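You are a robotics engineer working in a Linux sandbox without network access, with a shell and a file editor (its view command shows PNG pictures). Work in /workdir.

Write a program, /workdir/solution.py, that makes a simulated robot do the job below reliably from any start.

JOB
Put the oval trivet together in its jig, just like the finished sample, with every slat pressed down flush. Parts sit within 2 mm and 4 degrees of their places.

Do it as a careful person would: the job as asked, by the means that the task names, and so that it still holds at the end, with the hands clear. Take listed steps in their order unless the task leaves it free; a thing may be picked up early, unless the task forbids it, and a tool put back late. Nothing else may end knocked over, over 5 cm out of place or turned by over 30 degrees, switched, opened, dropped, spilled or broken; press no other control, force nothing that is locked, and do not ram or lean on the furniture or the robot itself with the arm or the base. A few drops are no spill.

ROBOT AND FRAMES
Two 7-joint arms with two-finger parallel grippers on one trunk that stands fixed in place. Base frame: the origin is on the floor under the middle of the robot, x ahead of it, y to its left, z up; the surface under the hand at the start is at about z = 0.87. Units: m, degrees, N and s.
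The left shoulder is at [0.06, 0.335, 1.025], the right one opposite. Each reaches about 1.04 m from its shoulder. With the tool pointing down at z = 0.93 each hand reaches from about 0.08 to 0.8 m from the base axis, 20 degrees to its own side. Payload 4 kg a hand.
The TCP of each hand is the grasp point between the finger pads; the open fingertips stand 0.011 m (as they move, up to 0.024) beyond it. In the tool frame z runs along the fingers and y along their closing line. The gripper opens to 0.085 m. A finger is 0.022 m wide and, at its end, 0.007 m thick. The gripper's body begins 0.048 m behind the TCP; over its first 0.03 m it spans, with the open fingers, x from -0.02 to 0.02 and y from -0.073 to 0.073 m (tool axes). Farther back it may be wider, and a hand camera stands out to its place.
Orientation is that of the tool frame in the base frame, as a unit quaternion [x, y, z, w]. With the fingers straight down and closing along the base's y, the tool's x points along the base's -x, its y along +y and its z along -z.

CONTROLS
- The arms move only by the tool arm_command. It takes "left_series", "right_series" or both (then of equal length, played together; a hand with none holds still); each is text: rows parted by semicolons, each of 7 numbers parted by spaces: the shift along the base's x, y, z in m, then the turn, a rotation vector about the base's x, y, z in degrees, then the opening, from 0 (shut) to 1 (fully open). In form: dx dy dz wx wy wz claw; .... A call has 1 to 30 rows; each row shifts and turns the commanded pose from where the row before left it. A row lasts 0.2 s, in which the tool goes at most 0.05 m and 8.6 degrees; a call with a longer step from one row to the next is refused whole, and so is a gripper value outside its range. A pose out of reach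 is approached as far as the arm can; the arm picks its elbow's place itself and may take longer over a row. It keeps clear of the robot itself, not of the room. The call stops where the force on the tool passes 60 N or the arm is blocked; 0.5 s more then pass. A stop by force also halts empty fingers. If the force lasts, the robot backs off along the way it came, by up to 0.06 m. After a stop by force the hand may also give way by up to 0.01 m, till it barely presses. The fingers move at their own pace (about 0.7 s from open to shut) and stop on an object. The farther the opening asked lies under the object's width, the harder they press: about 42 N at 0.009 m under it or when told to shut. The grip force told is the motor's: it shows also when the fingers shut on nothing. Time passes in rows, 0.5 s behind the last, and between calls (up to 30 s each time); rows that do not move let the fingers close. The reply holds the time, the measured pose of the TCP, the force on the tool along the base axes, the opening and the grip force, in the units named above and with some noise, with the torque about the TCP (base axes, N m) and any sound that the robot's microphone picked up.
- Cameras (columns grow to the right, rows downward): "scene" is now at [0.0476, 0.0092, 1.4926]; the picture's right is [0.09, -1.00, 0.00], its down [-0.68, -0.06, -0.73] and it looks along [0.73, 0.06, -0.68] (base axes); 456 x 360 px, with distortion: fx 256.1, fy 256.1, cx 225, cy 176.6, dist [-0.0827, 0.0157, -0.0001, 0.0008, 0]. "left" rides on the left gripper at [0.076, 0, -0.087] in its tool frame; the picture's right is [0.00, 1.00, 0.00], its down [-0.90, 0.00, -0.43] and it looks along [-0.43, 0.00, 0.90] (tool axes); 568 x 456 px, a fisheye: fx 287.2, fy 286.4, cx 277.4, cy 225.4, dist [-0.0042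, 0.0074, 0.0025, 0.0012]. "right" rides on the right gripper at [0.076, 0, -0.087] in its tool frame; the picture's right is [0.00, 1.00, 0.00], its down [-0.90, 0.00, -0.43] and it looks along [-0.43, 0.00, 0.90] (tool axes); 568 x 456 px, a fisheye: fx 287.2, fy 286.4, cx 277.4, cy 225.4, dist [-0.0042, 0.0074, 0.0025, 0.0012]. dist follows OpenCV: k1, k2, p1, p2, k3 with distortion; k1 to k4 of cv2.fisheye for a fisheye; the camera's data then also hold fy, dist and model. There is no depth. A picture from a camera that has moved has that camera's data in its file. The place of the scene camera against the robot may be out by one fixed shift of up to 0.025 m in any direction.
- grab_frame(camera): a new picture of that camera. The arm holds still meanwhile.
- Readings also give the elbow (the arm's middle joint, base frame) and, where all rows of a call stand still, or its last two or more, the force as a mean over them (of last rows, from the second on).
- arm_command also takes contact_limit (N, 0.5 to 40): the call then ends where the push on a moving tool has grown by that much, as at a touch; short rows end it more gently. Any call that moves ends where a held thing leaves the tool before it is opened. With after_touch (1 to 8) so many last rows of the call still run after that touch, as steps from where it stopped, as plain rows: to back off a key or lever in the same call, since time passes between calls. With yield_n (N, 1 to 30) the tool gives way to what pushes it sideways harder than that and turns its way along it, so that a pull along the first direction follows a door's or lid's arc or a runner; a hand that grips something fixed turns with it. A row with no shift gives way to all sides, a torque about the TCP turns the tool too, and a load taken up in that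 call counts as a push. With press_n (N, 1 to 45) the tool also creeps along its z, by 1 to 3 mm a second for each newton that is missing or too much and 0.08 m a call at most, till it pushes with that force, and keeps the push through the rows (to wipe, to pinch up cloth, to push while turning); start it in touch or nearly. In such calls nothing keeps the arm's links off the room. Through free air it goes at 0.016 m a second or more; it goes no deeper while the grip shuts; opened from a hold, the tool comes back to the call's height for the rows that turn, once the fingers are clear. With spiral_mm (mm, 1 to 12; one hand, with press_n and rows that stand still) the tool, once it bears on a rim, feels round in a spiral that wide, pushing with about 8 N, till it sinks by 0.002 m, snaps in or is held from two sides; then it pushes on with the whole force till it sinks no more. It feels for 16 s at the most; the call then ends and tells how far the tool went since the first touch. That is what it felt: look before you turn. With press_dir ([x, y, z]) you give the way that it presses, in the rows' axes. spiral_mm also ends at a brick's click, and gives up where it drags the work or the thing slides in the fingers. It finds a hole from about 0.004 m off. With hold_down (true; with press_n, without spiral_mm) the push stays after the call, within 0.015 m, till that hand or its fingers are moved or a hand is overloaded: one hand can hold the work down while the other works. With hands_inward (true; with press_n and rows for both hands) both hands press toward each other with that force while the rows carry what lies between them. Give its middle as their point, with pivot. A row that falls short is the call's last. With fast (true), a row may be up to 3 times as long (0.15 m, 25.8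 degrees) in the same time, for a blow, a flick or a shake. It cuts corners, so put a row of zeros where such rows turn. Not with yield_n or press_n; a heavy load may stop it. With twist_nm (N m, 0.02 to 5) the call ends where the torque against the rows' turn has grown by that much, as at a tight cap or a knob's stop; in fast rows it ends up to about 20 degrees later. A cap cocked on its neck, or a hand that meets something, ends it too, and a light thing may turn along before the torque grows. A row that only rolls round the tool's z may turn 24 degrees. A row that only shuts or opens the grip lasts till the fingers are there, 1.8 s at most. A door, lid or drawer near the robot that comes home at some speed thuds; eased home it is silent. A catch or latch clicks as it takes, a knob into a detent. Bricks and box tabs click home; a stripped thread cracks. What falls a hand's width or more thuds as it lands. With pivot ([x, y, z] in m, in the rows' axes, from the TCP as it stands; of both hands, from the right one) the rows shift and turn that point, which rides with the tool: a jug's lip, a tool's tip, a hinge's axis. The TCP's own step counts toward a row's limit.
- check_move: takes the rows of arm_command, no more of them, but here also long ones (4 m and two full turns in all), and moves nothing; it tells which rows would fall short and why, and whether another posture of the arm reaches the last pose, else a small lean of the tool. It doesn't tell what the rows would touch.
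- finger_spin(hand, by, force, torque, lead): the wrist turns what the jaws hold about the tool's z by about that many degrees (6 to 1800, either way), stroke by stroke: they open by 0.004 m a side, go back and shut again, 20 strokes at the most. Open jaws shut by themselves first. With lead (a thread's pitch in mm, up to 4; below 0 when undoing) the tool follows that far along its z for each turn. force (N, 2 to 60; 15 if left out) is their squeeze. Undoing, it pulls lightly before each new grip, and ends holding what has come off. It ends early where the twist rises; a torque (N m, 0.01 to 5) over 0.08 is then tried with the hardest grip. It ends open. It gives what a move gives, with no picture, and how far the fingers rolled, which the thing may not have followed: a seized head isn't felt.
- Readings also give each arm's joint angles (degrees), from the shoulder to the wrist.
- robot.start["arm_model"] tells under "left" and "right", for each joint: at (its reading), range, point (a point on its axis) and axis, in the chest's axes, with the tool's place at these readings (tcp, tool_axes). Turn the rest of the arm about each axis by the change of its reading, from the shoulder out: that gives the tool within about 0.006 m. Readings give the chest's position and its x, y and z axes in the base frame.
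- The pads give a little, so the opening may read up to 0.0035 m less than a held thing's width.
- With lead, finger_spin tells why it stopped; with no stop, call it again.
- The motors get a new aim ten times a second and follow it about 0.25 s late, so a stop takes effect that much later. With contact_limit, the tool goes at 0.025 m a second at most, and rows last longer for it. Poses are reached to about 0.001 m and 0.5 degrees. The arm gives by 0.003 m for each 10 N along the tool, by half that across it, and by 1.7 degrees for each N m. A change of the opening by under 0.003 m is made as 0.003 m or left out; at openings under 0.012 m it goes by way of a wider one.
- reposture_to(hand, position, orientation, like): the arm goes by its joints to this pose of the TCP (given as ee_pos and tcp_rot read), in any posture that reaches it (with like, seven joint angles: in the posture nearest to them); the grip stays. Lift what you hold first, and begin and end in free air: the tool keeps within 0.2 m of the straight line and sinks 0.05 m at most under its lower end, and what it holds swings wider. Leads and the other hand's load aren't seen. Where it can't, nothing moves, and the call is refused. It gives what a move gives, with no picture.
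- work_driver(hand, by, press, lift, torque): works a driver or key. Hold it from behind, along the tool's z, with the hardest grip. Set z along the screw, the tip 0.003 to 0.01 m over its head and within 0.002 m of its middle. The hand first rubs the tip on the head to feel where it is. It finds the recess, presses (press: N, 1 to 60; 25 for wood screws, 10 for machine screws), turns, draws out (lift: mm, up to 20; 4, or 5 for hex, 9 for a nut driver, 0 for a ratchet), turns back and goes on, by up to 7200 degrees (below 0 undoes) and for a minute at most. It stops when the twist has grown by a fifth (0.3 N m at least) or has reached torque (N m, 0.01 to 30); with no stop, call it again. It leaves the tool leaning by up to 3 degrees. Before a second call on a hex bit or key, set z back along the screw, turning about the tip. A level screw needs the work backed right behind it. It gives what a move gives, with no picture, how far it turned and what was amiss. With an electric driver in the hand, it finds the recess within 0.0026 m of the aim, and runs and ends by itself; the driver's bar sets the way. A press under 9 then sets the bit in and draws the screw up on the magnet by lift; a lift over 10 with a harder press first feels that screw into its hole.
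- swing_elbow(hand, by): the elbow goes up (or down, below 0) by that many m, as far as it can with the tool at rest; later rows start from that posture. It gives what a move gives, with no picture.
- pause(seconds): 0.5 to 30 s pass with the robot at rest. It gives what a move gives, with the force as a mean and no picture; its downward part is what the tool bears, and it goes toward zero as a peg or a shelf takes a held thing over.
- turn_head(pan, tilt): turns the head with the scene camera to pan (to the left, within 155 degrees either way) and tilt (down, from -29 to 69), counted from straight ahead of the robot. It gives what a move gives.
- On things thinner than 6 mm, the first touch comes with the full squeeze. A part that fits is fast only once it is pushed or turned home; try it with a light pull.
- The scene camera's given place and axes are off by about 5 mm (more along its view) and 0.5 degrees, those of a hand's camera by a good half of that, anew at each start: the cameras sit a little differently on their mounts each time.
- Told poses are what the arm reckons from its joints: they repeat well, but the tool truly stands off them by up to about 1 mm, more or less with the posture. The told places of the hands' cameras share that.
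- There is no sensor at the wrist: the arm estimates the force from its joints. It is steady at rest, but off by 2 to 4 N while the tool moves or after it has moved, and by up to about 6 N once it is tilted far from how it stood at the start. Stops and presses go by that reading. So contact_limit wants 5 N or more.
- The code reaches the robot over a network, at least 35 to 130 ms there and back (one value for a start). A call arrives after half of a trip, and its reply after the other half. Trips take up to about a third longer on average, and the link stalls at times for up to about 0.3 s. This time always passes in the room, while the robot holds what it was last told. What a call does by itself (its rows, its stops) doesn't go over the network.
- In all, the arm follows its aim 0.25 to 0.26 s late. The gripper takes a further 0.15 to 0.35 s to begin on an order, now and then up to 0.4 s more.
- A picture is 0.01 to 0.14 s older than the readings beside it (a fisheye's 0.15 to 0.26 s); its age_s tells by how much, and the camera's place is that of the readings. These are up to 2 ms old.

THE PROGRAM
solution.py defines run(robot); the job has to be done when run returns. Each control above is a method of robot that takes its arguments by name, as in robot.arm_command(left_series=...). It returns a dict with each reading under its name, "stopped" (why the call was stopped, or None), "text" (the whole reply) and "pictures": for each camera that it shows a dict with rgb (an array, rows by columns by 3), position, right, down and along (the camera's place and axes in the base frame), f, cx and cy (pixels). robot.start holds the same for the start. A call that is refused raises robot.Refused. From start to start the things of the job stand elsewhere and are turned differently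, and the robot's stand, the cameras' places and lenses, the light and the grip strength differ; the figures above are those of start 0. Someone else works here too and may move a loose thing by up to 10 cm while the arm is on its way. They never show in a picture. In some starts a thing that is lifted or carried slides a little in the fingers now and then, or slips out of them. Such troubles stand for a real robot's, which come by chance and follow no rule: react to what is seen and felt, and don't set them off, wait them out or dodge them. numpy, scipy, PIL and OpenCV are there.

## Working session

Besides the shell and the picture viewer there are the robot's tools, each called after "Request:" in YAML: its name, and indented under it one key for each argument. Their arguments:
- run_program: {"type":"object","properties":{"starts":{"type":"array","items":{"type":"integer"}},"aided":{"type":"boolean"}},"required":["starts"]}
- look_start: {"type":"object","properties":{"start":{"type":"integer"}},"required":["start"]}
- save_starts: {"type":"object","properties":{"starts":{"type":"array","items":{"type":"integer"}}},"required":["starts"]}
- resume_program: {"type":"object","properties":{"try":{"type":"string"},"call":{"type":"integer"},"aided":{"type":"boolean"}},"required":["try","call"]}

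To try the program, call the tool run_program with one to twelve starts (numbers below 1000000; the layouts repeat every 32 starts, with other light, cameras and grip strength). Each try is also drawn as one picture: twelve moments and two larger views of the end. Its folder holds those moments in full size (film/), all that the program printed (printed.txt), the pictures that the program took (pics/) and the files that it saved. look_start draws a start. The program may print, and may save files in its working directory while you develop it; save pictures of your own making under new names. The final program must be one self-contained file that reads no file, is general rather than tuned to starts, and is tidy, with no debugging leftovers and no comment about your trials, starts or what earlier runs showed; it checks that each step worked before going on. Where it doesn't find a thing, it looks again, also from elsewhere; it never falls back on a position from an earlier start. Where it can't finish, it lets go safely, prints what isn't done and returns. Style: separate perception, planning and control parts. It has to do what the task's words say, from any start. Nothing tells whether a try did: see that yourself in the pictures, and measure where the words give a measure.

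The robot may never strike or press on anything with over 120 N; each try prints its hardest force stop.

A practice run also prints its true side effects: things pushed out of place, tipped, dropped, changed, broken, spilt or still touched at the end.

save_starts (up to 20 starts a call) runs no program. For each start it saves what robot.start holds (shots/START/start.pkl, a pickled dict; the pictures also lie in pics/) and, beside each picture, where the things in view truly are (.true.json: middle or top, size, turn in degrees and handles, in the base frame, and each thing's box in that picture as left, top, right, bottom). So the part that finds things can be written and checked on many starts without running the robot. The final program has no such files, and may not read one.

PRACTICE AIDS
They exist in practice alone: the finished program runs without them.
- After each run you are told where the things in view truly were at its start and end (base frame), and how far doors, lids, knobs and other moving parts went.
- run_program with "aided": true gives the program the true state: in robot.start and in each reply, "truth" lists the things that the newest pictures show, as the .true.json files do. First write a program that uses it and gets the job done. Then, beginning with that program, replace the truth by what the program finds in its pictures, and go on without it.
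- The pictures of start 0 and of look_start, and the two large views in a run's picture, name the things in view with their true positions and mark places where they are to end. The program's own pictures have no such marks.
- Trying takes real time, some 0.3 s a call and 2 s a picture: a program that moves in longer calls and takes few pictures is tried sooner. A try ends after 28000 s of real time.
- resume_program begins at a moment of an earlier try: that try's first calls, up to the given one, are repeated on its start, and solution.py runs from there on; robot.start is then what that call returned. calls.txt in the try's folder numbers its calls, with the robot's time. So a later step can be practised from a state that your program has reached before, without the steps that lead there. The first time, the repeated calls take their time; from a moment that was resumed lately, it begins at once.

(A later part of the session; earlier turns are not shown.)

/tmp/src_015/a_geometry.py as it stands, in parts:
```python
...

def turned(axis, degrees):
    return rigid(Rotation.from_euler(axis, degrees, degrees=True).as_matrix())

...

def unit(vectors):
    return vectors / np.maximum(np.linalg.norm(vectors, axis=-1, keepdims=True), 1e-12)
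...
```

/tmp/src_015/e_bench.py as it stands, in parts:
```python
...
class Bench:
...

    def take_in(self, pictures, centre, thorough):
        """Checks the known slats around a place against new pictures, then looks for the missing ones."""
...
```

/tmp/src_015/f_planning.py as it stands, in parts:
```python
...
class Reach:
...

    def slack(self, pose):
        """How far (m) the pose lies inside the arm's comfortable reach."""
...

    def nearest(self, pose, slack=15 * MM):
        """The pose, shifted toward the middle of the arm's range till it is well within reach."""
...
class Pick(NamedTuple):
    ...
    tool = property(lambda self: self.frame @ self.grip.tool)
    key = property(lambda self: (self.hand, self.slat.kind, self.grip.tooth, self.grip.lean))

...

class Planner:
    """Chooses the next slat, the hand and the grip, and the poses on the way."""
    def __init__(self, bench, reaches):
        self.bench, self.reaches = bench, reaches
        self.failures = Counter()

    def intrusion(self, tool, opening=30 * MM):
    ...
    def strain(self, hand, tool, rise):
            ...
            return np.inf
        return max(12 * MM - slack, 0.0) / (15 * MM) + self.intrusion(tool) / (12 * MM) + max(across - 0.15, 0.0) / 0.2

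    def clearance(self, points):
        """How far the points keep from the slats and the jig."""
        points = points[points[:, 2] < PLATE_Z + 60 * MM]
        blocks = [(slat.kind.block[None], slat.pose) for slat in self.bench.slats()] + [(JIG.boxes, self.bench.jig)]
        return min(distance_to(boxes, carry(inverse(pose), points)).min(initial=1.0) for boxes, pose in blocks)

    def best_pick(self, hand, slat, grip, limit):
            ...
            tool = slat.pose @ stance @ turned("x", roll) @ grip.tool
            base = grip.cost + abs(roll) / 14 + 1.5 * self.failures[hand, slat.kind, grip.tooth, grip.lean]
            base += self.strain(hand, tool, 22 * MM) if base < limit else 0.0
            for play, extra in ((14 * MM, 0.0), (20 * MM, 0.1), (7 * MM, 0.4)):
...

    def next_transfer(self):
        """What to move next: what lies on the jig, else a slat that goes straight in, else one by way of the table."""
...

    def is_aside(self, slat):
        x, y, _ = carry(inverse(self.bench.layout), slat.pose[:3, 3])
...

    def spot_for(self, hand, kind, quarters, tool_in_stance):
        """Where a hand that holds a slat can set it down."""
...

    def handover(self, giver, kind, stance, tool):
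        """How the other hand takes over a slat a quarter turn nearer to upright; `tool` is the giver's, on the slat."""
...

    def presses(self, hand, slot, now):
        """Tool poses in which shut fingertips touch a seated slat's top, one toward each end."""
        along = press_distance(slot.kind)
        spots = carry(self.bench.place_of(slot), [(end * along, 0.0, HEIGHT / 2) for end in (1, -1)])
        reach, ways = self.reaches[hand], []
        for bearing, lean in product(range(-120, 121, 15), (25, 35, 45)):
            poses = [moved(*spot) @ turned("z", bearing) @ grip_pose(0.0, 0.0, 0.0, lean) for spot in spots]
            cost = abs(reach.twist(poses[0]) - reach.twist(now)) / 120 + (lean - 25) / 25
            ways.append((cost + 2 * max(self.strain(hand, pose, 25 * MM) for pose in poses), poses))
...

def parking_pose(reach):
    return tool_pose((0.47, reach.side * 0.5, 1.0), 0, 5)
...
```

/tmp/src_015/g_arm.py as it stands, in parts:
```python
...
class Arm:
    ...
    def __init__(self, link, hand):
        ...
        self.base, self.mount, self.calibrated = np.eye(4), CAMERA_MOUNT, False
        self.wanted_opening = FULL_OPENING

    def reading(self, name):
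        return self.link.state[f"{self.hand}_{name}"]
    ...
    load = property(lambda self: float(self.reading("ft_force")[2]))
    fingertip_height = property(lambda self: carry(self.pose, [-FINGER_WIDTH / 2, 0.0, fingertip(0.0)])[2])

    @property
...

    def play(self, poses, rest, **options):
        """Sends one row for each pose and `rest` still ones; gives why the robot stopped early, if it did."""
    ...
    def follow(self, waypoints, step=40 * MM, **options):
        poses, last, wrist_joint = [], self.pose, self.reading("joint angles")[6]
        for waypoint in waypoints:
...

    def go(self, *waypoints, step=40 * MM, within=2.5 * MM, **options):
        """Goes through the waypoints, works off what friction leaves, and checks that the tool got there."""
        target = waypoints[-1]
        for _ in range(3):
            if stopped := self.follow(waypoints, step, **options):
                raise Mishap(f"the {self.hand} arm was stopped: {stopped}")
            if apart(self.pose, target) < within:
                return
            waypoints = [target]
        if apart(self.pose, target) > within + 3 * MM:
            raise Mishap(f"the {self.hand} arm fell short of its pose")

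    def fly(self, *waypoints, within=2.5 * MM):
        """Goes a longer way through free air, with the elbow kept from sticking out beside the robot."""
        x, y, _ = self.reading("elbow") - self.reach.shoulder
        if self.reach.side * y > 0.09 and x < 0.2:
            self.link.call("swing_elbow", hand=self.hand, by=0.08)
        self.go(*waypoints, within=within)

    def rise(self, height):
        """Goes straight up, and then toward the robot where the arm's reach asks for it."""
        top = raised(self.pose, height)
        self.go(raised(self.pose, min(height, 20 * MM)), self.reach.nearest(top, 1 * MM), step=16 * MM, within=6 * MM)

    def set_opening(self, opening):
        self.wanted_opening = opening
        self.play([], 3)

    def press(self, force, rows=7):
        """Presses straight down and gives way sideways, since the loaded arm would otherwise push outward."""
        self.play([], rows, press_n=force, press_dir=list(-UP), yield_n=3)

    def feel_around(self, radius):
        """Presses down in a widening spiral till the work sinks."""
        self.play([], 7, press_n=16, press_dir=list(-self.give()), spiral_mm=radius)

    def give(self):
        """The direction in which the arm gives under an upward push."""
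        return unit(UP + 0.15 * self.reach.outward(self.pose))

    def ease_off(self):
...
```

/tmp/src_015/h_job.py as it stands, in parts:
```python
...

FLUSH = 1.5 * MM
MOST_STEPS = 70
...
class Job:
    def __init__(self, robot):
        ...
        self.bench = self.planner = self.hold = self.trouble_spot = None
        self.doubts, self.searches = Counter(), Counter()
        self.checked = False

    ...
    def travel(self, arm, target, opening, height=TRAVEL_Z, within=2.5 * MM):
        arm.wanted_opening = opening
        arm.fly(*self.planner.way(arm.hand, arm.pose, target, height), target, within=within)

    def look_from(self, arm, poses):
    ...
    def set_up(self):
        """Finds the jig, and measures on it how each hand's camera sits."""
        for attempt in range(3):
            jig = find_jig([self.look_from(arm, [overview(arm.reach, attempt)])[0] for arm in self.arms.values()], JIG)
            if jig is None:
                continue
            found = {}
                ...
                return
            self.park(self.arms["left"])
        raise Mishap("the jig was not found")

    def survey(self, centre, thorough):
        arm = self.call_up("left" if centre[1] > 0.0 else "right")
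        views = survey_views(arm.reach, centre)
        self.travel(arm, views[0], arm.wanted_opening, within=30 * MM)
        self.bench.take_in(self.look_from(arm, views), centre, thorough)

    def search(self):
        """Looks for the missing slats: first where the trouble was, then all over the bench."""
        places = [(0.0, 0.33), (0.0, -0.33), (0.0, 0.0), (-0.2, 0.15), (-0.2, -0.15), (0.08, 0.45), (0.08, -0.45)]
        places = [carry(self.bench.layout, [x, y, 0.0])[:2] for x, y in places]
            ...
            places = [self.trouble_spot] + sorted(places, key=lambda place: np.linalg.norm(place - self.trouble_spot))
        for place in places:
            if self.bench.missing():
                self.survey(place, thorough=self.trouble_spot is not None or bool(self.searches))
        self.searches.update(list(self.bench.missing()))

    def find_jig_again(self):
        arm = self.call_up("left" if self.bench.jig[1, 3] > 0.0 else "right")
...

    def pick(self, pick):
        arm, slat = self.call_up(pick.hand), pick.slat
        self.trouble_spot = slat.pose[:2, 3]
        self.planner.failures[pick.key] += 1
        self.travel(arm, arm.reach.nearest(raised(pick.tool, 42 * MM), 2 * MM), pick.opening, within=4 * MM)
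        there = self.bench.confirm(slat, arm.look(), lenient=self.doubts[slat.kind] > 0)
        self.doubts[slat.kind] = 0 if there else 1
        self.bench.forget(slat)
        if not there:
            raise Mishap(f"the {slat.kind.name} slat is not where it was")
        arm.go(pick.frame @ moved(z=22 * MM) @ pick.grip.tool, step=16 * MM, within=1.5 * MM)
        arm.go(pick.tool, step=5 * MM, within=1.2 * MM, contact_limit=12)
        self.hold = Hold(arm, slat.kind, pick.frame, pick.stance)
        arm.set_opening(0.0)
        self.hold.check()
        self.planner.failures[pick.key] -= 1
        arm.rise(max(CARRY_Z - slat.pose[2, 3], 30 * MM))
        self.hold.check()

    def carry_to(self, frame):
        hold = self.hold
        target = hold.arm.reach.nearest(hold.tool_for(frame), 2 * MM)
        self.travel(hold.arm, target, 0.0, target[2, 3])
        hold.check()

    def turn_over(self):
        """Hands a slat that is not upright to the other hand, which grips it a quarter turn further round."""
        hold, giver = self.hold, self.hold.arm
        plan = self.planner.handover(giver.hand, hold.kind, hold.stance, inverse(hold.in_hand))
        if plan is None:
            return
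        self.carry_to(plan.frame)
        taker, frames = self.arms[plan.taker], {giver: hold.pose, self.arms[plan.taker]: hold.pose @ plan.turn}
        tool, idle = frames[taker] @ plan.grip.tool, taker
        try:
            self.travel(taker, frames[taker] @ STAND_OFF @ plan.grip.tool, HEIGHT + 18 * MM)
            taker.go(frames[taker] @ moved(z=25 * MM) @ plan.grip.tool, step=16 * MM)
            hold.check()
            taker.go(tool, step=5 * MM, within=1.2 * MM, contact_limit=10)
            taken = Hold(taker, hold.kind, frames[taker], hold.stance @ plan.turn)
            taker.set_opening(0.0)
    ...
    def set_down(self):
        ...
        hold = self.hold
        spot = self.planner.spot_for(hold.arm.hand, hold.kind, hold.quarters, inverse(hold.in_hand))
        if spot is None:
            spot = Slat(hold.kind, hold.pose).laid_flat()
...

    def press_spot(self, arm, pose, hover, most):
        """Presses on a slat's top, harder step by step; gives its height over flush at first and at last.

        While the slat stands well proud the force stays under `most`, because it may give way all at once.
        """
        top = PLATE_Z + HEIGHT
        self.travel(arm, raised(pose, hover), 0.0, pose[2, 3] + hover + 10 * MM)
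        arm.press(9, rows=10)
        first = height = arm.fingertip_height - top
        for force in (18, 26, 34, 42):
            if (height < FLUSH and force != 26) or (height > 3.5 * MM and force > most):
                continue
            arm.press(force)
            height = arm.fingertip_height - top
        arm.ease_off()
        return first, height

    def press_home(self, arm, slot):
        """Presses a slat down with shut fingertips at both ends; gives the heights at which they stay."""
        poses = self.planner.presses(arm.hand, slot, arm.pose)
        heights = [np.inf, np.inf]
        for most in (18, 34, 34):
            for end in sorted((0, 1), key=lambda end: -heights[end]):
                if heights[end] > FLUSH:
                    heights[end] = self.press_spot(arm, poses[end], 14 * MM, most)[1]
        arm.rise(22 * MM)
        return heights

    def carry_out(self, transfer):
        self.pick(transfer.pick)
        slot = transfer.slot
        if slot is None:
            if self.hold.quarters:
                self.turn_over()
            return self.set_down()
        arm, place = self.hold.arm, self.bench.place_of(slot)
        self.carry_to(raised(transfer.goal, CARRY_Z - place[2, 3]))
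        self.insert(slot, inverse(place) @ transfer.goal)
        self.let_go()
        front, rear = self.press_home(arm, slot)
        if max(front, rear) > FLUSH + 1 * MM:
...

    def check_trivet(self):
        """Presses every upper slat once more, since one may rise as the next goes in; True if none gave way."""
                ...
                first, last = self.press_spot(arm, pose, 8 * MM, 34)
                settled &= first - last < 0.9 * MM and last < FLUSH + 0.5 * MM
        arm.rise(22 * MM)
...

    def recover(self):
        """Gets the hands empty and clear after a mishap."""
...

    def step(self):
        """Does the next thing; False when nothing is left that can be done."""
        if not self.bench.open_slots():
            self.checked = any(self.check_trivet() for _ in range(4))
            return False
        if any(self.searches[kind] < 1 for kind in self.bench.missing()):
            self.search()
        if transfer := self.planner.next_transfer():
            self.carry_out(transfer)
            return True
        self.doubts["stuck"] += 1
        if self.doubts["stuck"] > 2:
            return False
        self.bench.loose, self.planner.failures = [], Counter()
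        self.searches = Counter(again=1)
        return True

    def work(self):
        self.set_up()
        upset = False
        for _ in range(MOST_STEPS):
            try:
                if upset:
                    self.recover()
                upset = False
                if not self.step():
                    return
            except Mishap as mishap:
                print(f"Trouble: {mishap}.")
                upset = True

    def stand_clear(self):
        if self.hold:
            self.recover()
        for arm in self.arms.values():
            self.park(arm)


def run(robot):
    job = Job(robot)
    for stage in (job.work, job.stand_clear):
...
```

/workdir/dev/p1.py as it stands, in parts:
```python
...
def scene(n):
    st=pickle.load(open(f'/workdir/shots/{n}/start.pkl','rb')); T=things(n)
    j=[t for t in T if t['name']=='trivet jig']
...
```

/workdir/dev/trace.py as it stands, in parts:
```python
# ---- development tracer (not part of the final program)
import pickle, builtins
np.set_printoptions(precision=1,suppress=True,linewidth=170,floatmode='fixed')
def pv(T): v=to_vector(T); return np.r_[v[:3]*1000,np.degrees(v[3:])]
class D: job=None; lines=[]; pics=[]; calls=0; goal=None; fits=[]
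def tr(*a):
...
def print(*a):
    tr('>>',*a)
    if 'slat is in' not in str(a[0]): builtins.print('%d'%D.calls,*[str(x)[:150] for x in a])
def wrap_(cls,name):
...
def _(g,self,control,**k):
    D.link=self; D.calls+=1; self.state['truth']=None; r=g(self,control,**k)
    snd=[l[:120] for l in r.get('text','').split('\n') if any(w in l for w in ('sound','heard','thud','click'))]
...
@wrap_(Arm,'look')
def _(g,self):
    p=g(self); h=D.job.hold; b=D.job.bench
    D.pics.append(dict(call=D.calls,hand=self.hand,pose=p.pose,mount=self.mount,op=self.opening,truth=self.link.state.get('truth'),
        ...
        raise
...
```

View /workdir/v/a.png

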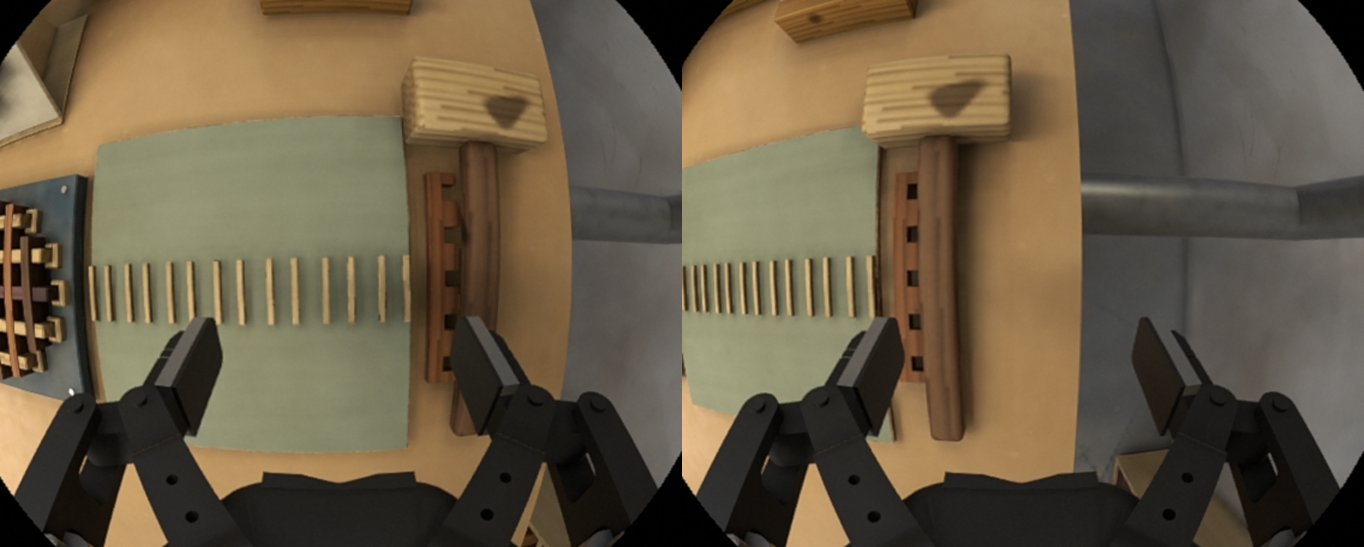

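```bash
cd /workdir; python3 - <<'EOF'
import re
def sub(path, old, new, count=1):
    s=open(path).read()
    assert s.count(old)>=1, (path, old[:60])
    open(path,'w').write(s.replace(old,new,count))
F='src/f_planning.py'
s=open(F).read()
a=s.index('    def slack(self, pose):'); b=s.index('    def nearest(')
s=s[:a]+'''    def joints(self, pose):
        """The joint angles of the plain posture, with the elbow over the line from the shoulder to the wrist."""
        span, azimuth = self.span(pose), self.azimuth(pose)
        distance = np.linalg.norm(span)
        shoulder = np.degrees(np.arccos(span[2] / distance)) - corner_angle(self.upper_arm, distance, self.forearm)
        elbow = 180.0 - corner_angle(self.upper_arm, self.forearm, distance)
        hand = turned("y", -shoulder - elbow) @ turned("z", -azimuth) @ pose
        roll, bend, spin = np.degrees(np.arctan2([hand[1, 2], np.hypot(*hand[:2, 2]), -hand[2, 1]],
                                                 [hand[0, 2], hand[2, 2], hand[2, 0]]))
        if abs(roll) > 115.0:
            roll, bend, spin = wrap(roll + 180.0), -bend, wrap(spin + 180.0)
        return np.array([-self.side * azimuth, shoulder, 0.0, elbow, self.side * roll, bend, self.side * spin])

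    def slack(self, pose):
        """How far (m) the pose lies inside the arm's comfortable reach."""
        span = self.span(pose)
        _, shoulder, _, _, _, bend, spin = self.joints(pose)
        stretch = 0.984 * (self.upper_arm + self.forearm) - np.linalg.norm(span)
        angles = min(3 * shoulder, 112.0 - abs(bend), 155.0 - abs(spin), 155.0 - abs(self.twist(pose)))
        return min(stretch, np.linalg.norm(span) - 0.3, np.hypot(*span[:2]) - 0.17, angles * 2 * MM)

'''+s[b:]
open(F,'w').write(s)
sub('src/a_geometry.py','def unit(vectors):','''def corner_angle(side, other_side, opposite):
    """The angle of a triangle between two of its sides, in degrees."""
    return np.degrees(np.arccos(np.clip((side ** 2 + other_side ** 2 - opposite ** 2) / (2 * side * other_side), -1, 1)))


def unit(vectors):''')
sub('src/a_geometry.py','''def turned(axis, degrees):
    return rigid(Rotation.from_euler(axis, degrees, degrees=True).as_matrix())''','''def turned(axis, degrees):
    return rigid(cv2.Rodrigues(np.radians(degrees) * np.eye(3)["xyz".index(axis)])[0])''')
EOF
./build.sh; cd dev; cat > k1.py <<'EOF'
from p1 import *
from model import MODEL
st=pickle.load(open('/workdir/shots/3/start.pkl','rb'))
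def fk(h,q):
    m=st['arm_model'][h]; T=np.eye(4)
    for a,p,ax,v in zip(m['at'],m['point'],m['axis'],q):
        T=T@moved(*p)@rigid(Rotation.from_rotvec(np.radians(v-a)*unit(np.array(ax))).as_matrix())@moved(*(-np.array(p)))
    return moved(*st['chest position'])@T@rigid(Rotation.from_matrix(np.array(m['tool_axes']).T).as_matrix(),m['tcp'])
def ik(h,pose,q0,j3):
    f=lambda q: np.r_[to_vector(inverse(pose)@fk(h,q))*[1,1,1,.3,.3,.3]*1000,q[2]-j3]
    return least_squares(f,q0).x
if __name__=='__main__':
  for h in ('left','right'):
    r=Reach(st,h)
    for P in (tool_pose((0.66,0,0.96),0,35),tool_pose((0.66,r.side*0.35,0.96),0,35),tool_pose((0.75,r.side*0.3,0.96),90,25),tool_pose((0.45,0,0.96),-90,25),tool_pose((0.8,r.side*0.3,0.96),0,52)):
        q=r.joints(P); e=pv(inverse(P)@fk(h,q)); q0=ik(h,P,q,0); out=[]
        for j3 in (20,30,45):
            q1=ik(h,P,q0,j3); M=fk(h,(q0+q1)/2); d=pv(M@inverse(P)); out.append('dq%.0f dev %s %.1f'%(np.abs(q1-q0).max(),((M[:3,3]-P[:3,3])*1000).round(),np.linalg.norm(d[3:])))
        print(h,q.round(),'fk err',e.round(),out)
EOF
python3 k1.py
```

```text
left [ 38.  38.   0.  79.  34.  39. -61.] fk err [-2.  6. -1.  0. -0.  0.] ['dq21 dev [-2.  1. -5.] 0.8', 'dq32 dev [ -5.   4. -12.] 1.8', 'dq51 dev [-10.  11. -27.] 4.3']
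left [ -2.  25.   0. 104.  -4.  17.   5.] fk err [-1.  7. -0. -0. -0.  0.] ['dq28 dev [-3.  1. -4.] 0.8', 'dq39 dev [ -6.   2. -10.] 1.9', 'dq52 dev [-15.   7. -24.] 4.5']
left [ 14.  73.   0.   0.  26. 111. -95.] fk err [-6. -6. -0.  0.  0. -0.] ['dq20 dev [-3.  0. -1.] 0.5', 'dq30 dev [-3. -0. -1.] 0.5', 'dq45 dev [-3. -1. -2.] 0.5']
left [ 28.  24.   0.  98. -29.  49.  80.] fk err [ 6.  1.  3. -0. -0.  0.] ['dq20 dev [-1.  1. -3.] 0.5', 'dq30 dev [-2.  2. -6.] 1.1', 'dq45 dev [ -4.   6. -14.] 2.6']
left [  4.  38.   0.  93. -48.  -4.  46.] fk err [-0.  7. -1. -0. -0.  0.] ['dq71 dev [-12.   4. -18.] 3.7', 'dq65 dev [-16.   7. -27.] 5.1', 'dq63 dev [-23.  14. -47.] 7.9']
right [ 38.  37.   0.  81.  35.  38. -61.] fk err [-5.  2. -3. -0. -0.  0.] ['dq21 dev [-2. -1. -5.] 0.8', 'dq32 dev [ -5.  -4. -12.] 1.8', 'dq51 dev [-10. -11. -27.] 4.3']
right [ -3.  24.   0. 104.  -6.  17.   9.] fk err [-4.  2. -3. -0. -0.  0.] ['dq28 dev [-3. -1. -4.] 0.8', 'dq39 dev [ -6.  -2. -10.] 1.9', 'dq52 dev [-15.  -7. -24.] 4.5']
right [ -9.  65.   0.  18. -25. 100.  95.] fk err [-1. -5. -1.  0.  0.  0.] ['dq20 dev [-1.  0. -1.] 0.2', 'dq30 dev [-1.  0. -2.] 0.5', 'dq45 dev [-3.  0. -6.] 1.0']
right [  50.   45.    0.   61.   16.   94. -142.] fk err [ 2.  6.  1. -0.  0. -0.] ['dq20 dev [-1. -1. -2.] 0.5', 'dq30 dev [-2. -3. -5.] 1.2', 'dq45 dev [ -4.  -7. -11.] 2.7']
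right [  3.  38.   0.  94. -36.  -4.  34.] fk err [-3.  2. -4. -0. -0.  0.] ['dq70 dev [-12.  -4. -18.] 3.7', 'dq64 dev [-15.  -7. -27.] 5.1', 'dq62 dev [-23. -14. -47.] 7.9']
```

```bash
cd /workdir; python3 - <<'EOF'
def sub(path, old, new, count=1):
    s=open(path).read()
    assert s.count(old)>=1, (path, old[:60])
    open(path,'w').write(s.replace(old,new,count))
def between(path, a, b, new):
    s=open(path).read(); i=s.index(a); j=s.index(b,i) if b else len(s)
    open(path,'w').write(s[:i]+new+s[j:])
G='src/g_arm.py'
sub(G,'''        self.wanted_opening = FULL_OPENING

''','''        self.wanted_opening, self.touch_error = FULL_OPENING, 0.0

''')
sub(G,'''    fingertip_height = property(lambda self: carry(self.pose, [-FINGER_WIDTH / 2, 0.0, fingertip(0.0)])[2])
''','''    joints = property(lambda self: np.array(self.reading("joint angles")))
''')
sub(G,'''    def play(self, poses''','''    def height_over(self, pose):
        """How much higher the shut fingertips are than they would be at that tool pose."""
        tip = [-FINGER_WIDTH / 2, 0.0, fingertip(0.0)]
        return (carry(self.pose, tip) - carry(pose, tip))[2] - self.touch_error

    def play(self, poses''')
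sub(G,'self.reading("joint angles")[6]','self.joints[6]')
between(G,'    def go(self','    def rise(','''    def go(self, *waypoints, step=40 * MM, within=2.5 * MM, **options):
        """Goes through the waypoints, works off what friction leaves, and checks that the tool got there."""
        target = waypoints[-1]
        for _ in range(3):
            if apart(self.pose, target) < min(within, 2.5 * MM) and len(waypoints) == 1:
                return
            if stopped := self.follow(waypoints, step, **options):
                raise Mishap(f"the {self.hand} arm was stopped: {stopped}")
            if apart(self.pose, target) < within:
                return
            waypoints = [target]
        if apart(self.pose, target) > within + 3 * MM:
            raise Mishap(f"the {self.hand} arm fell short of its pose")

    def fly(self, *waypoints, within=5 * MM):
        """Goes a longer way through free air, and ends near the plain posture, from which such ways lead the arm."""
        for _ in range(2):
            if stopped := self.follow(waypoints):
                raise Mishap(f"the {self.hand} arm was stopped: {stopped}")
            if abs(self.joints[0]) < 120.0 and self.joints[5] > -40.0:
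                self.straighten()
                break
            self.follow([moved(min(0.45 - self.pose[0, 3], 0.0), 0.0, max(1.1 - self.pose[2, 3], 0.0)) @ self.pose])
            self.go_home()
            waypoints = waypoints[-2:]
        if apart(self.pose, waypoints[-1]) > within:
            self.go(*waypoints[-1:], within=within)

    def straighten(self):
        """Brings a wandered elbow back up, in steps so small that the tool hardly stirs."""
        pose, joints = self.pose, self.joints
        if abs(joints[2]) > 20.0 or np.abs(joints[4::2]).max() > 165.0:
            change = self.reach.joints(pose) - joints
            change[4:] *= abs(change[4]) < 100.0
            steps = 1 + int(np.abs(change).max() / 22.0)
            for step in range(steps):
                self.reposture(pose, joints + change * (step + 1) / steps)

    def go_home(self):
        self.reposture(home_pose(self.reach), self.reach.joints(home_pose(self.reach)))

    def reposture(self, pose, joints):
        pose = inverse(self.base) @ pose
        reply = self.link.call("reposture_to", hand=self.hand, position=pose[:3, 3].tolist(), like=joints.tolist(),
                               orientation=Rotation.from_matrix(pose[:3, :3]).as_quat().tolist())
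        if reply.get("stopped"):
            raise Mishap(f"the {self.hand} arm was stopped: {reply['stopped']}")

''')
sub(G,'''    def feel_around(''','''    def drag(self, shift):
        """Slides the fingertips along with a light downward push."""
        self.follow([moved(*shift) @ self.pose], 8 * MM, press_n=10, press_dir=list(-UP), contact_limit=18)

    def feel_around(''')

F='src/f_planning.py'
sub(F,'''    key = property(lambda self: (self.hand, self.slat.kind, self.grip.tooth, self.grip.lean))''','''    key = property(lambda self: (self.hand, self.slat.kind, self.grip.lean))''')
sub(F,'''class Planner:''','''class Drag(NamedTuple):
    """Where shut fingertips touch a slat's top, and how far they slide it."""
    cost: float
    hand: str
    slat: Slat
    tool: np.ndarray
    shift: np.ndarray


class Planner:''')
sub(F,'''        self.failures = Counter()
''','''        self.failures, self.snags = Counter(), []
''')
sub(F,'''        return max(12 * MM - slack, 0.0) / (15 * MM) + self.intrusion(tool) / (12 * MM) + max(across - 0.15, 0.0) / 0.2
''','''        return (max(12 * MM - slack, 0.0) / (15 * MM) + max(15.0 - reach.joints(tool)[5], 0.0) / 20.0
                + self.intrusion(tool) / (12 * MM) + max(across - 0.15, 0.0) / 0.2)
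''')
sub(F,'''    def clearance(self, points):
        """How far the points keep from the slats and the jig."""
        points = points[points[:, 2] < PLATE_Z + 60 * MM]
        blocks = [(slat.kind.block[None], slat.pose) for slat in self.bench.slats()] + [(JIG.boxes, self.bench.jig)]
''','''    def clearance(self, points, but=None):
        """How far the points keep from the slats and the jig."""
        points = points[points[:, 2] < PLATE_Z + 60 * MM]
        blocks = [(slat.kind.block[None], slat.pose) for slat in self.bench.slats() if slat is not but]
        blocks.append((JIG.boxes, self.bench.jig))
''')
sub(F,'''1.5 * self.failures[hand, slat.kind, grip.tooth, grip.lean]
''','''0.7 * self.failures[hand, slat.kind, grip.lean]
            base += sum(max(2.5 - np.linalg.norm(tool[:3, 3] - snag) / (20 * MM), 0.0) for snag in self.snags)
''')
between(F,'    def next_transfer','    def is_aside','''    def next_slots(self):
        """The slots that can be filled now: the upper ones only after all of the lower ones."""
        slots = self.bench.open_slots()
        return [slot for slot in slots if slot.kind.upper == slots[0].kind.upper]

    def wanted(self):
        return [slat for slat in self.bench.loose if any(slat.kind is slot.kind for slot in self.next_slots())]

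    def next_transfer(self):
        """What to move next: what lies on the jig, else a slat that goes straight in, else one by way of the table."""
        loose, slots, wanted = self.bench.loose, self.next_slots(), self.wanted()
        if in_the_way := list(filter(self.lies_on_jig, loose)):
            ways = [self.seat(in_the_way, slot) for slot in slots] if len(in_the_way) == 1 else []
            if way := cheapest(ways + [as_detour(self.set_aside(slat)) for slat in in_the_way]):
                return way
        ways = []
        for slot in slots:
            ways.append(self.seat(loose, slot))
            if ways[-1] and ways[-1].cost < DETOUR:
                return ways[-1]
        ways += [as_detour(self.set_aside(slat)) for slat in wanted if slat.quarters or not self.is_aside(slat)]
        return cheapest(ways) or cheapest(self.set_aside(other) for other in loose if other not in wanted
                                          and any(other.gaps_to(slat).min() < 40 * MM for slat in wanted))

    def drag(self, slat):
        """How to slide a slat that can't be gripped where it lies, lengthwise toward the open table."""
        ways, axis = [], unit(slat.pose[:3, 0] * [1, 1, 0])
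        for distance in (0.17, 0.11, 0.06, -0.06, -0.11, -0.17):
            swept = np.vstack([slat.core() + share * distance * axis for share in (0.3, 0.6, 1.0)])
            x, y, _ = carry(inverse(self.bench.layout), swept[-len(slat.core()):]).T
            if self.clearance(swept, but=slat) < 3 * MM or x.min() < -0.33 or np.abs(y).max() > 0.56:
                continue
            for hand, flip, lean in product(self.reaches, (np.eye(4), HALF_TURN), (15, 30, 45)):
                tool = grip_pose(0.0, cross_section(slat.quarters)[1] / 2, 0.0, lean)
                tool = slat.pose @ turned("x", -90 * slat.quarters) @ flip @ tool
                cost = (sum(self.strain(hand, moved(*(way * axis)) @ tool, 30 * MM) for way in (0.0, distance))
                        + np.hypot(x.mean() + 0.22, y.mean() / 2) / 0.04 + lean / 60)
                ways.append(Drag(cost, hand, slat, tool, distance * axis))
        return cheapest(way for way in ways if np.isfinite(way.cost))

''')
between(F,'    def spot_for','    def handover','''    def spot_for(self, hand, kind, quarters, tool_in_stance, now):
        """Where a hand that holds a slat can set it down."""
        spots, reach = [], self.reaches[hand]
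        for (cost, pose), flip in product(self.free_spots(kind, quarters), (np.eye(4), HALF_TURN)):
            tool = pose @ flip @ tool_in_stance
            cost += self.strain(hand, tool, 15 * MM) + abs(reach.twist(tool) - reach.twist(now)) / 200
            spots.append((cost, pose @ flip))
        cost, pose = min(spots, key=lambda spot: spot[0], default=(np.inf, None))
        return pose if np.isfinite(cost) else None

''')
between(F,'    def presses','        reach, ways = self.reaches[hand], []','''    def presses(self, hand, slot, now):
        """Tool poses in which shut fingertips touch a seated slat's top, one toward each end."""
        along = press_distance(slot.kind)
        return self.touches(hand, carry(self.bench.place_of(slot), [(along, 0, HEIGHT / 2), (-along, 0, HEIGHT / 2)]), now)

    def touches(self, hand, spots, now):
        """Tool poses, all turned alike, in which shut fingertips touch the spots from above."""
''')
sub(F,'''def parking_pose(''','''def home_pose(reach):
    return tool_pose((0.43, reach.side * 0.3, 1.15), 0)


def parking_pose(''')

E='src/e_bench.py'
sub(E,'''    def take_in(''','''    def slot_under(self, slat):
        """The open slot over which a slat already stands in line, if there is one."""
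        for slot in self.open_slots():
            off = inverse(self.place_of(slot)) @ slat.pose
            if (slot.kind is slat.kind and off[2, 2] > 0.99 and np.hypot(*off[:2, 3]) < 2.5 * MM
                    and off[2, 3] < 10 * MM and abs(wrap(heading(off), 180.0)) < 1.5):
                return slot
        return None

    def take_in(''')

H='src/h_job.py'
sub(H,'FLUSH = 1.5 * MM','FLUSH = 0.9 * MM')
sub(H,'''        self.doubts, self.searches = Counter(), Counter()
        self.checked = False''','''        self.doubts, self.lost = Counter(), Counter()
        self.searched = self.checked = False''')
sub(H,'''        arm.fly(*self.planner.way(arm.hand, arm.pose, target, height), target, within=within)
''','''        arm.fly(*self.planner.way(arm.hand, arm.pose, target, height))
        arm.go(target, within=within)
''')
sub(H,'''        for attempt in range(3):
            jig = find_jig''','''        for attempt in range(3):
            for arm in self.arms.values():
                arm.go_home()
            jig = find_jig''')
sub(H,'''                return
            self.park(self.arms["left"])
        raise Mishap("the jig was not found")
''','''                return
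        raise Mishap("the jig was not found")

    def gauge(self, arm):
        """Touches the empty jig's plate, to learn how far off this arm reckons the heights that it feels."""
        pose, = self.planner.touches(arm.hand, [self.bench.jig[:3, 3]], arm.pose)
        self.travel(arm, raised(pose, 40 * MM), 0.0)
        error = self.press_spot(arm, pose, 8 * MM, 18)[1]
        arm.touch_error = error if abs(error) < 3 * MM else 0.0
        arm.rise(50 * MM)
''')
between(H,'        for place in places:\n            if self.bench.missing()','    def find_jig_again','''        for place in places:
            if self.bench.missing():
                self.survey(place, thorough=self.searched)
        self.searched, self.lost = True, self.bench.missing()

''')
between(H,'    def pick(self','    def carry_to','''    def pick(self, pick):
        arm, slat = self.call_up(pick.hand), pick.slat
        self.trouble_spot = slat.pose[:2, 3]
        self.planner.failures[pick.key] += 1
        over = raised(pick.tool, max(42 * MM, BOARD_Z + 65 * MM - pick.tool[2, 3]))
        self.travel(arm, arm.reach.nearest(over, 2 * MM), pick.opening, within=4 * MM)
        there = self.bench.confirm(slat, arm.look(), lenient=self.doubts["place", slat.kind] > 0)
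        self.doubts["place", slat.kind] = 0 if there else 1
        self.bench.forget(slat)
        if not there:
            raise Mishap(f"the {slat.kind.name} slat is not where it was")
        self.planner.snags.append(pick.tool[:3, 3])
        self.doubts["room", slat.kind] += 1
        arm.go(pick.frame @ moved(z=22 * MM) @ pick.grip.tool, step=8 * MM, within=1.5 * MM, contact_limit=12)
        arm.go(pick.tool, step=5 * MM, within=1.2 * MM, contact_limit=12)
        self.hold = Hold(arm, slat.kind, pick.frame, pick.stance)
        arm.set_opening(0.0)
        self.hold.check()
        self.planner.failures[pick.key] -= 1
        self.planner.snags.pop()
        self.doubts["room", slat.kind] = 0
        arm.rise(max(CARRY_Z - slat.pose[2, 3], 30 * MM))
        self.hold.check()

    def drag(self, drag):
        """Slides a slat out of a tight place with the fingertips, which try for its middle and then for its rims."""
        arm, slat = self.call_up(drag.hand), drag.slat
        self.bench.forget(slat)
        self.trouble_spot, self.doubts["room", slat.kind] = slat.pose[:2, 3], 0
        for aside in (0.0, 8 * MM, -8 * MM):
            pose = drag.tool @ moved(y=aside)
            self.travel(arm, raised(pose, 55 * MM), 0.0)
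            arm.follow([raised(pose, 3 * MM)], 5 * MM, contact_limit=6)
            arm.press(8)
            on_slat = abs(arm.height_over(pose)) < 3 * MM
            if on_slat:
                arm.drag(drag.shift)
                self.trouble_spot = self.trouble_spot + drag.shift[:2]
            arm.ease_off()
            arm.rise(50 * MM)
            if on_slat:
                return

''')
sub(H,'''hold.quarters, inverse(hold.in_hand))
        if spot is None''','''hold.quarters, inverse(hold.in_hand), hold.arm.pose)
        if spot is None''')
between(H,'    def press_spot','    def check_trivet','''    def press_spot(self, arm, pose, hover, most):
        """Presses on a slat's top, harder step by step up to `most`; gives its height over flush at first and at last.

        While the slat stands well proud the hardest step is left out, because it may give way all at once.
        """
        self.travel(arm, raised(pose, hover), 0.0, pose[2, 3] + hover + 10 * MM)
        arm.press(9, rows=10)
        first = height = arm.height_over(pose)
        for force in (18, 26, 34, 42):
            if force <= min(most, 26 if height < FLUSH else 42 if height < 3.5 * MM else 34):
                arm.press(force)
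                height = arm.height_over(pose)
        arm.ease_off()
        return first, height

    def press_home(self, arm, slot):
        """Presses a slat down with shut fingertips at both ends, and counts it as in once it is flush."""
        poses = self.planner.presses(arm.hand, slot, arm.pose)
        self.travel(arm, raised(poses[0], 24 * MM), 0.0, poses[0][2, 3] + 24 * MM)
        heights = [np.inf, np.inf]
        for most in (18, 34, 42, 42):
            for end in sorted((0, 1), key=lambda end: -heights[end]):
                if heights[end] > FLUSH:
                    heights[end] = self.press_spot(arm, poses[end], 14 * MM, most)[1]
        arm.rise(22 * MM)
        if max(heights) > FLUSH + 1.2 * MM or min(heights) < -3 * MM:
            self.doubts[slot] += 1
            raise Mishap(f"the {slot.kind.name} slat does not sit flush")
        self.bench.filled.append(slot)
        print(f"The {slot.kind.name} slat is in ({len(self.bench.filled)} of {len(SLOTS)}).")

    def carry_out(self, transfer):
        self.pick(transfer.pick)
        slot = transfer.slot
        if slot is None:
            if self.hold.quarters:
                self.turn_over()
            return self.set_down()
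        arm, place = self.hold.arm, self.bench.place_of(slot)
        self.carry_to(raised(transfer.goal, CARRY_Z - place[2, 3]))
        self.insert(slot, inverse(place) @ transfer.goal)
        self.let_go()
        self.press_home(arm, slot)

''')
sub(H,'last < FLUSH + 0.5 * MM','last < FLUSH + 0.7 * MM')
between(H,'    def step(self','    def stand_clear','''    def step(self):
        """Does the next thing; False when nothing is left that can be done."""
        if not self.bench.open_slots():
            self.checked = any(self.check_trivet() for _ in range(4))
            self.look_trivet_over()
            return bool(self.bench.open_slots())
        if self.bench.missing() - self.lost:
            self.search()
        for slat in self.planner.wanted():
            if (slot := self.bench.slot_under(slat)) and self.doubts[slot] < 2:
                self.bench.forget(slat)
                arm = self.call_up("right" if slot.kind.upper else "left")
                self.travel(arm, raised(self.planner.presses(arm.hand, slot, arm.pose)[0], 40 * MM), 0.0)
                self.press_home(arm, slot)
                return True
        transfer = self.planner.next_transfer()
        if transfer and self.doubts["room", transfer.pick.slat.kind] < 3:
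            self.carry_out(transfer)
            return True
        self.doubts["way"] += 1
        drag = cheapest(map(self.planner.drag, [transfer.pick.slat] if transfer else self.planner.wanted()))
        if drag:
            self.drag(drag)
        else:
            self.doubts = Counter(way=self.doubts["way"] + 1)
            self.bench.loose, self.planner.failures, self.lost = [], Counter(), Counter()
        return self.doubts["way"] < 7

    def work(self):
        self.set_up()
        for hand in reversed(self.arms):
            self.gauge(self.call_up(hand))
        upset = False
        for _ in range(MOST_STEPS):
            try:
                if upset:
                    self.recover()
                upset = False
                if not self.step():
                    return
            except Mishap as mishap:
                print(f"Trouble: {mishap}.")
                upset = True

''')
sub(H,'''    def recover(self):''','''    def look_trivet_over(self):
        """Takes those slots as open again in which the pictures do not show their slats."""
        arm, self.trouble_spot = self.call_up("right"), self.bench.jig[:2, 3]
        views = survey_views(arm.reach, self.trouble_spot)
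        self.travel(arm, views[0], arm.wanted_opening, within=30 * MM)
        pictures = self.look_from(arm, views)
        self.bench.filled = [slot for slot in self.bench.filled if self.bench.shows_seated(slot, pictures)]

    def recover(self):''')
EOF
grep -n "fingertip_height\|searches\|swing" src/*.py dev/trace.py
```

```text
src/c_fitting.py:133:def fit_shape(shape, pose, pictures, prior, others=(), searches=(5, 4, 3, 2, 2), prior_pose=None):
src/c_fitting.py:142:    for turn, search in enumerate(searches):
src/d_finding.py:58:        fits = [fit_shape(shape, guess, [picture], spread((8, 8, 3), (0.4, 0.4, 3)), searches=WIDE_SEARCH)
src/d_finding.py:70:        fit = fit_shape(JIG, jig, [picture], spread(6, 1.5), searches=WIDE_SEARCH)
src/e_bench.py:103:    slid = max((fit_shape(kind.shape, start, [picture], spread((5, 1, 4), (0.3, 4, 0.7)), searches=(8, 6, 4, 3, 2, 2))
src/f_planning.py:94:        swing = self.twist(end) + self.azimuth(end) - self.twist(start, wrist_joint) - self.azimuth(start)
src/f_planning.py:95:        tip = Rotation.from_matrix(start[:3, :3].T @ (turned("z", -swing) @ end)[:3, :3]).as_rotvec()
src/f_planning.py:97:        rows = max(np.linalg.norm(way) / step, (abs(swing) + np.degrees(np.linalg.norm(tip))) / turn)
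src/f_planning.py:101:        return [rigid((turned("z", share * swing) @ start)[:3, :3] @ Rotation.from_rotvec(share * tip).as_matrix(),
src/f_planning.py:255:                swing = self.reaches[hand].twist(goal @ grip.tool) - self.reaches[hand].twist(pick.tool)
src/f_planning.py:256:                cost += pick.cost + abs(swing) / 200
dev/trace.py:20:    if control=='swing_elbow': tr('  swing',k['hand'],np.array(r[k['hand']+'_elbow'])*1000)
dev/trace.py:63:    tr('   press',tag,pv(inverse(D.goal)@h.pose)[[0,1,2,4,5]] if h else '%.1f'%((self.fingertip_height-PLATE_Z-HEIGHT)*1000),'F',np.array(self.reading('ft_force')))
```

```bash
cd /workdir; cat > dev/ed.py <<'EOF'
def sub(path, old, new, count=1):
    s=open(path).read()
    assert s.count(old)>=1, (path, old[:60])
    open(path,'w').write(s.replace(old,new,count))
def between(path, a, b, new):
    s=open(path).read(); i=s.index(a); j=s.index(b,i) if b else len(s)
    open(path,'w').write(s[:i]+new+s[j:])
A,B,C,Dd,E,F,G,H=['/workdir/src/'+n for n in 'a_geometry.py b_parts.py c_fitting.py d_finding.py e_bench.py f_planning.py g_arm.py h_job.py'.split()]
T='/workdir/dev/trace.py'
EOF
cd dev; python3 - <<'EOF'
from ed import *
sub(H,'''        self.travel(arm, raised(poses[0], 24 * MM), 0.0, poses[0][2, 3] + 24 * MM)
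''','')
sub(H,'''        if max(heights) > FLUSH + 1.2 * MM or min(heights) < -3 * MM:
            self.doubts[slot] += 1
''','''        if min(heights) < -3 * MM:
            raise Mishap(f"the {slot.kind.name} slat has not stayed in its slot")
        if max(heights) > FLUSH + 1.2 * MM:
            pitch = np.degrees((heights[1] - heights[0]) / (2 * press_distance(slot.kind)))
            self.bench.loose.append(Slat(slot.kind, raised(self.bench.place_of(slot), np.mean(heights)) @ turned("y", pitch)))
            self.doubts[slot] += 1
''')
between(H,'    def set_up','    def gauge','''    def set_up(self, attempt):
        """Finds the jig, and measures on it how each hand's camera sits."""
        for arm in self.arms.values():
            arm.go_home()
        jig = find_jig([self.look_from(arm, [overview(arm.reach, attempt)])[0] for arm in self.arms.values()], JIG)
        if jig is None:
            raise Mishap("the jig was not found")
        found = {}
        for hand in self.arms:
            arm = self.call_up(hand)
            views = calibration_views(arm.reach, jig, attempt * np.array([-0.015, 0.0, 0.015]))
            found[hand] = calibrate(self.look_from(arm, views), jig, CAMERA_MOUNT)
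            if found[hand] is None:
                raise Mishap(f"the {hand} hand's pictures of the jig do not agree")
        self.bench = Bench(level_jig(found["right"][1]))
        self.planner = Planner(self.bench, {hand: arm.reach for hand, arm in self.arms.items()})
        for hand, (mount, jig) in found.items():
            arm = self.arms[hand]
            arm.mount, arm.base, arm.calibrated = mount, self.bench.jig @ inverse(jig), True
        for hand in reversed(self.arms):
            self.gauge(self.call_up(hand))

''')
sub(H,'''        if not self.bench.open_slots():
            self.checked = any(self.check_trivet() for _ in range(4))
            self.look_trivet_over()
            return bool(self.bench.open_slots())
''','''        if self.bench is None:
            self.doubts["start"] += 1
            if self.doubts["start"] <= 4:
                self.set_up((self.doubts["start"] - 1) % 3)
            return self.bench is not None
        if not self.bench.open_slots():
            self.look_trivet_over()
        if not self.bench.open_slots():
            self.checked = any(self.check_trivet() for _ in range(4))
            return False
''')
sub(H,'''        self.set_up()
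        for hand in reversed(self.arms):
            self.gauge(self.call_up(hand))
''','')
sub(T,"if control=='swing_elbow': tr('  swing',k['hand'],np.array(r[k['hand']+'_elbow'])*1000)","""if control=='reposture_to': D.rep+=1
    for h in ('left','right'):
        if h+'_joint angles' in r and (h+'_series' in k or k.get('hand')==h):
            q=np.array(r[h+'_joint angles']); e=np.array(r[h+'_elbow'])
            if abs(q[[0,2,4,6]]).max()>170 or q[5]<-40 or abs(q[5])>116 or (abs(e[1])>0.5 and e[0]<0.26): tr('  POSTURE',h,q.round(),e*1000)""")
sub(T,'class D: job=None;','class D: rep=0; troubles=0; drop=None; job=None;')
sub(T,"    D.link=self; D.calls+=1;","""    if D.calls>1400 or D.troubles>24: builtins.print('CAP'); raise SystemExit
    if D.drop is not None and control=='arm_command' and D.job.hold and D.drop[0]==D.phase:
        key=D.job.hold.arm.hand+'_series'; rows=k[key].split('; '); n=int(D.drop[1]*(len(rows)-2)); D.drop=None
        k[key]='; '.join(r if i<n else r.rsplit(' ',1)[0]+' 0.5' for i,r in enumerate(rows)); g(self,control,**k); D.calls+=1; tr('   FORCED DROP',D.phase,n,len(rows))
        D.job.hold.arm.set_opening(0.0); raise Mishap('forced drop')
    D.link=self; D.calls+=1;""")
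sub(T,"    tr('>>',*a)\n","    tr('>>',*a); D.troubles+='Trouble' in str(a[0])\n")
sub(T,"""def _(g,self):
    g(self); tr('jig',""","""def _(g,self,attempt):
    g(self,attempt); tr('touch',[round(a.touch_error*1000,1) for a in self.arms.values()],'jig',""")
sub(T,"'%.1f'%((self.fingertip_height-PLATE_Z-HEIGHT)*1000)","'%.1f'%((carry(self.pose,[-FINGER_WIDTH/2,0,fingertip(0)])[2]-self.touch_error-PLATE_Z-HEIGHT)*1000)")
sub(T,"""    e=np.array(self.reading('elbow'))
    if self.reach.side*e[1]>0.45 and e[0]<0.26: tr('  ELBOW',self.hand,e*1000)
""","""@wrap_(Arm,'go_home')
def _(g,self):
    if D.calls>3: tr('  HOME',self.hand,self.joints.round())
    g(self)
@wrap_(Job,'drag')
def _(g,self,d): tr('== DRAG',d.slat.kind.name,d.hand,d.shift*1000,'%.1f'%d.cost); g(self,d)
@wrap_(Bench,'shows_seated')
def _(g,self,slot,pictures):
    r=g(self,slot,pictures); tr('  seated',SLOTS.index(slot),r,fs(D.fits[-1]),pv(inverse(self.place_of(slot))@D.fits[-1].pose)[:3]); return r
D.phase=None
@wrap_(Job,'pick')
def _(g,self,p):
    D.drop=(D.rng.choice(['rise','carry']),D.rng.uniform(0.1,1)) if D.rng.uniform()<D.p else None
    D.phase='rise'; o=Arm.rise
    D.phase=None
    def rise(arm,h): D.phase='rise'; o(arm,h)
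    Arm.rise=rise
    try: g(self,p)
    finally: Arm.rise=o; D.phase=None
@wrap_(Job,'carry_to')
def _(g,self,f):
    D.phase='carry'
    try: g(self,f)
    finally: D.phase=None
""")
sub(T,"    _run(robot); T={}","""    key=round(float(robot.start['left_ee_pos'][0]),3),round(float(robot.start['right_ee_pos'][1]),3)
    D.rng=np.random.default_rng(int(robot.start['pictures']['scene']['rgb'].sum())); D.p=FORCE.get(key,0.0); builtins.print('key',key,D.p)
    try: _run(robot)
    except SystemExit: pass
    T={}; builtins.print('repostures',D.rep)""")
sub(T,"import pickle, builtins","import pickle, builtins\nFORCE={}")
import pickle,glob
for n in range(16):
    try:
        s=pickle.load(open(f'/workdir/shots/{n}/start.pkl','rb')); print(n,(round(float(s['left_ee_pos'][0]),3),round(float(s['right_ee_pos'][1]),3)),end=' ')
    except Exception as e: print(n,e)
EOF
cd ..; ./build.sh dev/trace.py; python3 -c "import solution"; cd dev; python3 p1.py $(seq 0 15); python3 p2.py | head -8
```

```text
0 (0.415, -0.123) 1 (0.376, -0.116) 2 (0.394, -0.594) 3 (0.442, -0.261) 4 (0.351, -0.592) 5 (0.352, -0.147) 6 (0.326, -0.577) 7 (0.44, -0.186) 8 (0.438, -0.179) 9 (0.43, -0.565) 10 (0.375, -0.065) 11 (0.411, -0.194) 12 (0.338, -0.575) 13 (0.346, -0.566) 14 (0.407, -0.11) 15 (0.399, -0.55) 0 [0.66 0.05] 12 0.6s 
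1 [0.61 0.05] 12 0.5s 
2 [0.66 0.1 ] 12 0.6s c/r t17 l35 r-6 o26 c1.4
3 [ 0.56 -0.1 ] 12 0.5s 
4 [ 0.66 -0.05] 12 2.2s lm/l t-17 l25 r6 o26 c1.5 | sm/l t-17 l25 r12 o26 c2.9
5 [ 0.61 -0.05] 12 0.5s 
6 [0.61 0.1 ] 12 0.5s 
7 [ 0.61 -0.05] 12 0.8s 
8 [0.56 0.  ] 12 0.5s 
9 [0.66 0.  ] 12 0.7s sw/r t17 l35 r18 o26 c1.8
10 [0.66 0.05] 12 0.8s lm/l t17 l15 r-12 o26 c2.1
11 [ 0.61 -0.05] 12 0.6s 
12 [ 0.71 -0.05] 12 2.2s lm/l t-17 l45 r0 o26 c1.3 | lm/l t17 l25 r12 o26 c1.5 | sm*/l t17 l25 r0 o26 c4.3 | sm/l t-51 l63 r0 o26 c3.6
13 [0.61 0.  ] 12 0.5s 
14 [0.66 0.05] 12 0.5s 
15 [0.66 0.  ] 12 0.7s lm/l t17 l25 r12 o26 c1.5
3 right park 97 over [ 560. -170. 1100.] [(466, -430, 12), (446, -345, 12), (540, -345, 25), (540, -515, 25), (446, -515, 12)]
3 left park 97 over [ 560.  170. 1100.] [(466, 230, 12), (446, 145, 12), (540, 145, 25), (540, 315, 25), (446, 315, 12)]
   short walnut 1 ['0.8(0.38,0.1,t-46)', '0.7(0.38,-0.1,t-46)', '0.7(0.38,0.1,t-46)', '0.7(0.38,-0.1,t-46)']
   short walnut 2 ['0.7(0.38,0.1,t-46)', '0.7(0.38,0.1,t-46)', '0.7(0.38,-0.1,t-46)', '0.7(0.38,-0.1,t-46)']
   long maple 1 ['0.7(0.38,0.1,t-51)', '0.7(0.38,-0.1,t-51)', '0.7(0.38,0.1,t-51)', '0.7(0.38,-0.1,t-51)']
   long maple 2 ['0.7(0.38,-0.1,t-51)', '0.7(0.38,-0.1,t-51)', '0.7(0.38,-0.1,t-51)', '0.7(0.38,-0.1,t-51)']
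0 right park 98 over [ 560. -170. 1100.] [(540, -280, 25), (520, -195, 25), (640, -195, 25), (640, -365, 25), (520, -365, 25)]
0 left park 97 over [ 560.  170. 1100.] [(540, 380, 25), (520, 295, 25), (640, 295, 25), (640, 465, 25), (520, 465, 25)]
```

```bash
cd /workdir; sed -i 's/^FORCE={}/FORCE={(0.415,-0.123):0.35,(0.326,-0.577):0.35,(0.438,-0.179):0.35,(0.411,-0.194):0.35}/' dev/trace.py; ./build.sh dev/trace.py; python3 -c "import solution"
```

```text
(no output)
```

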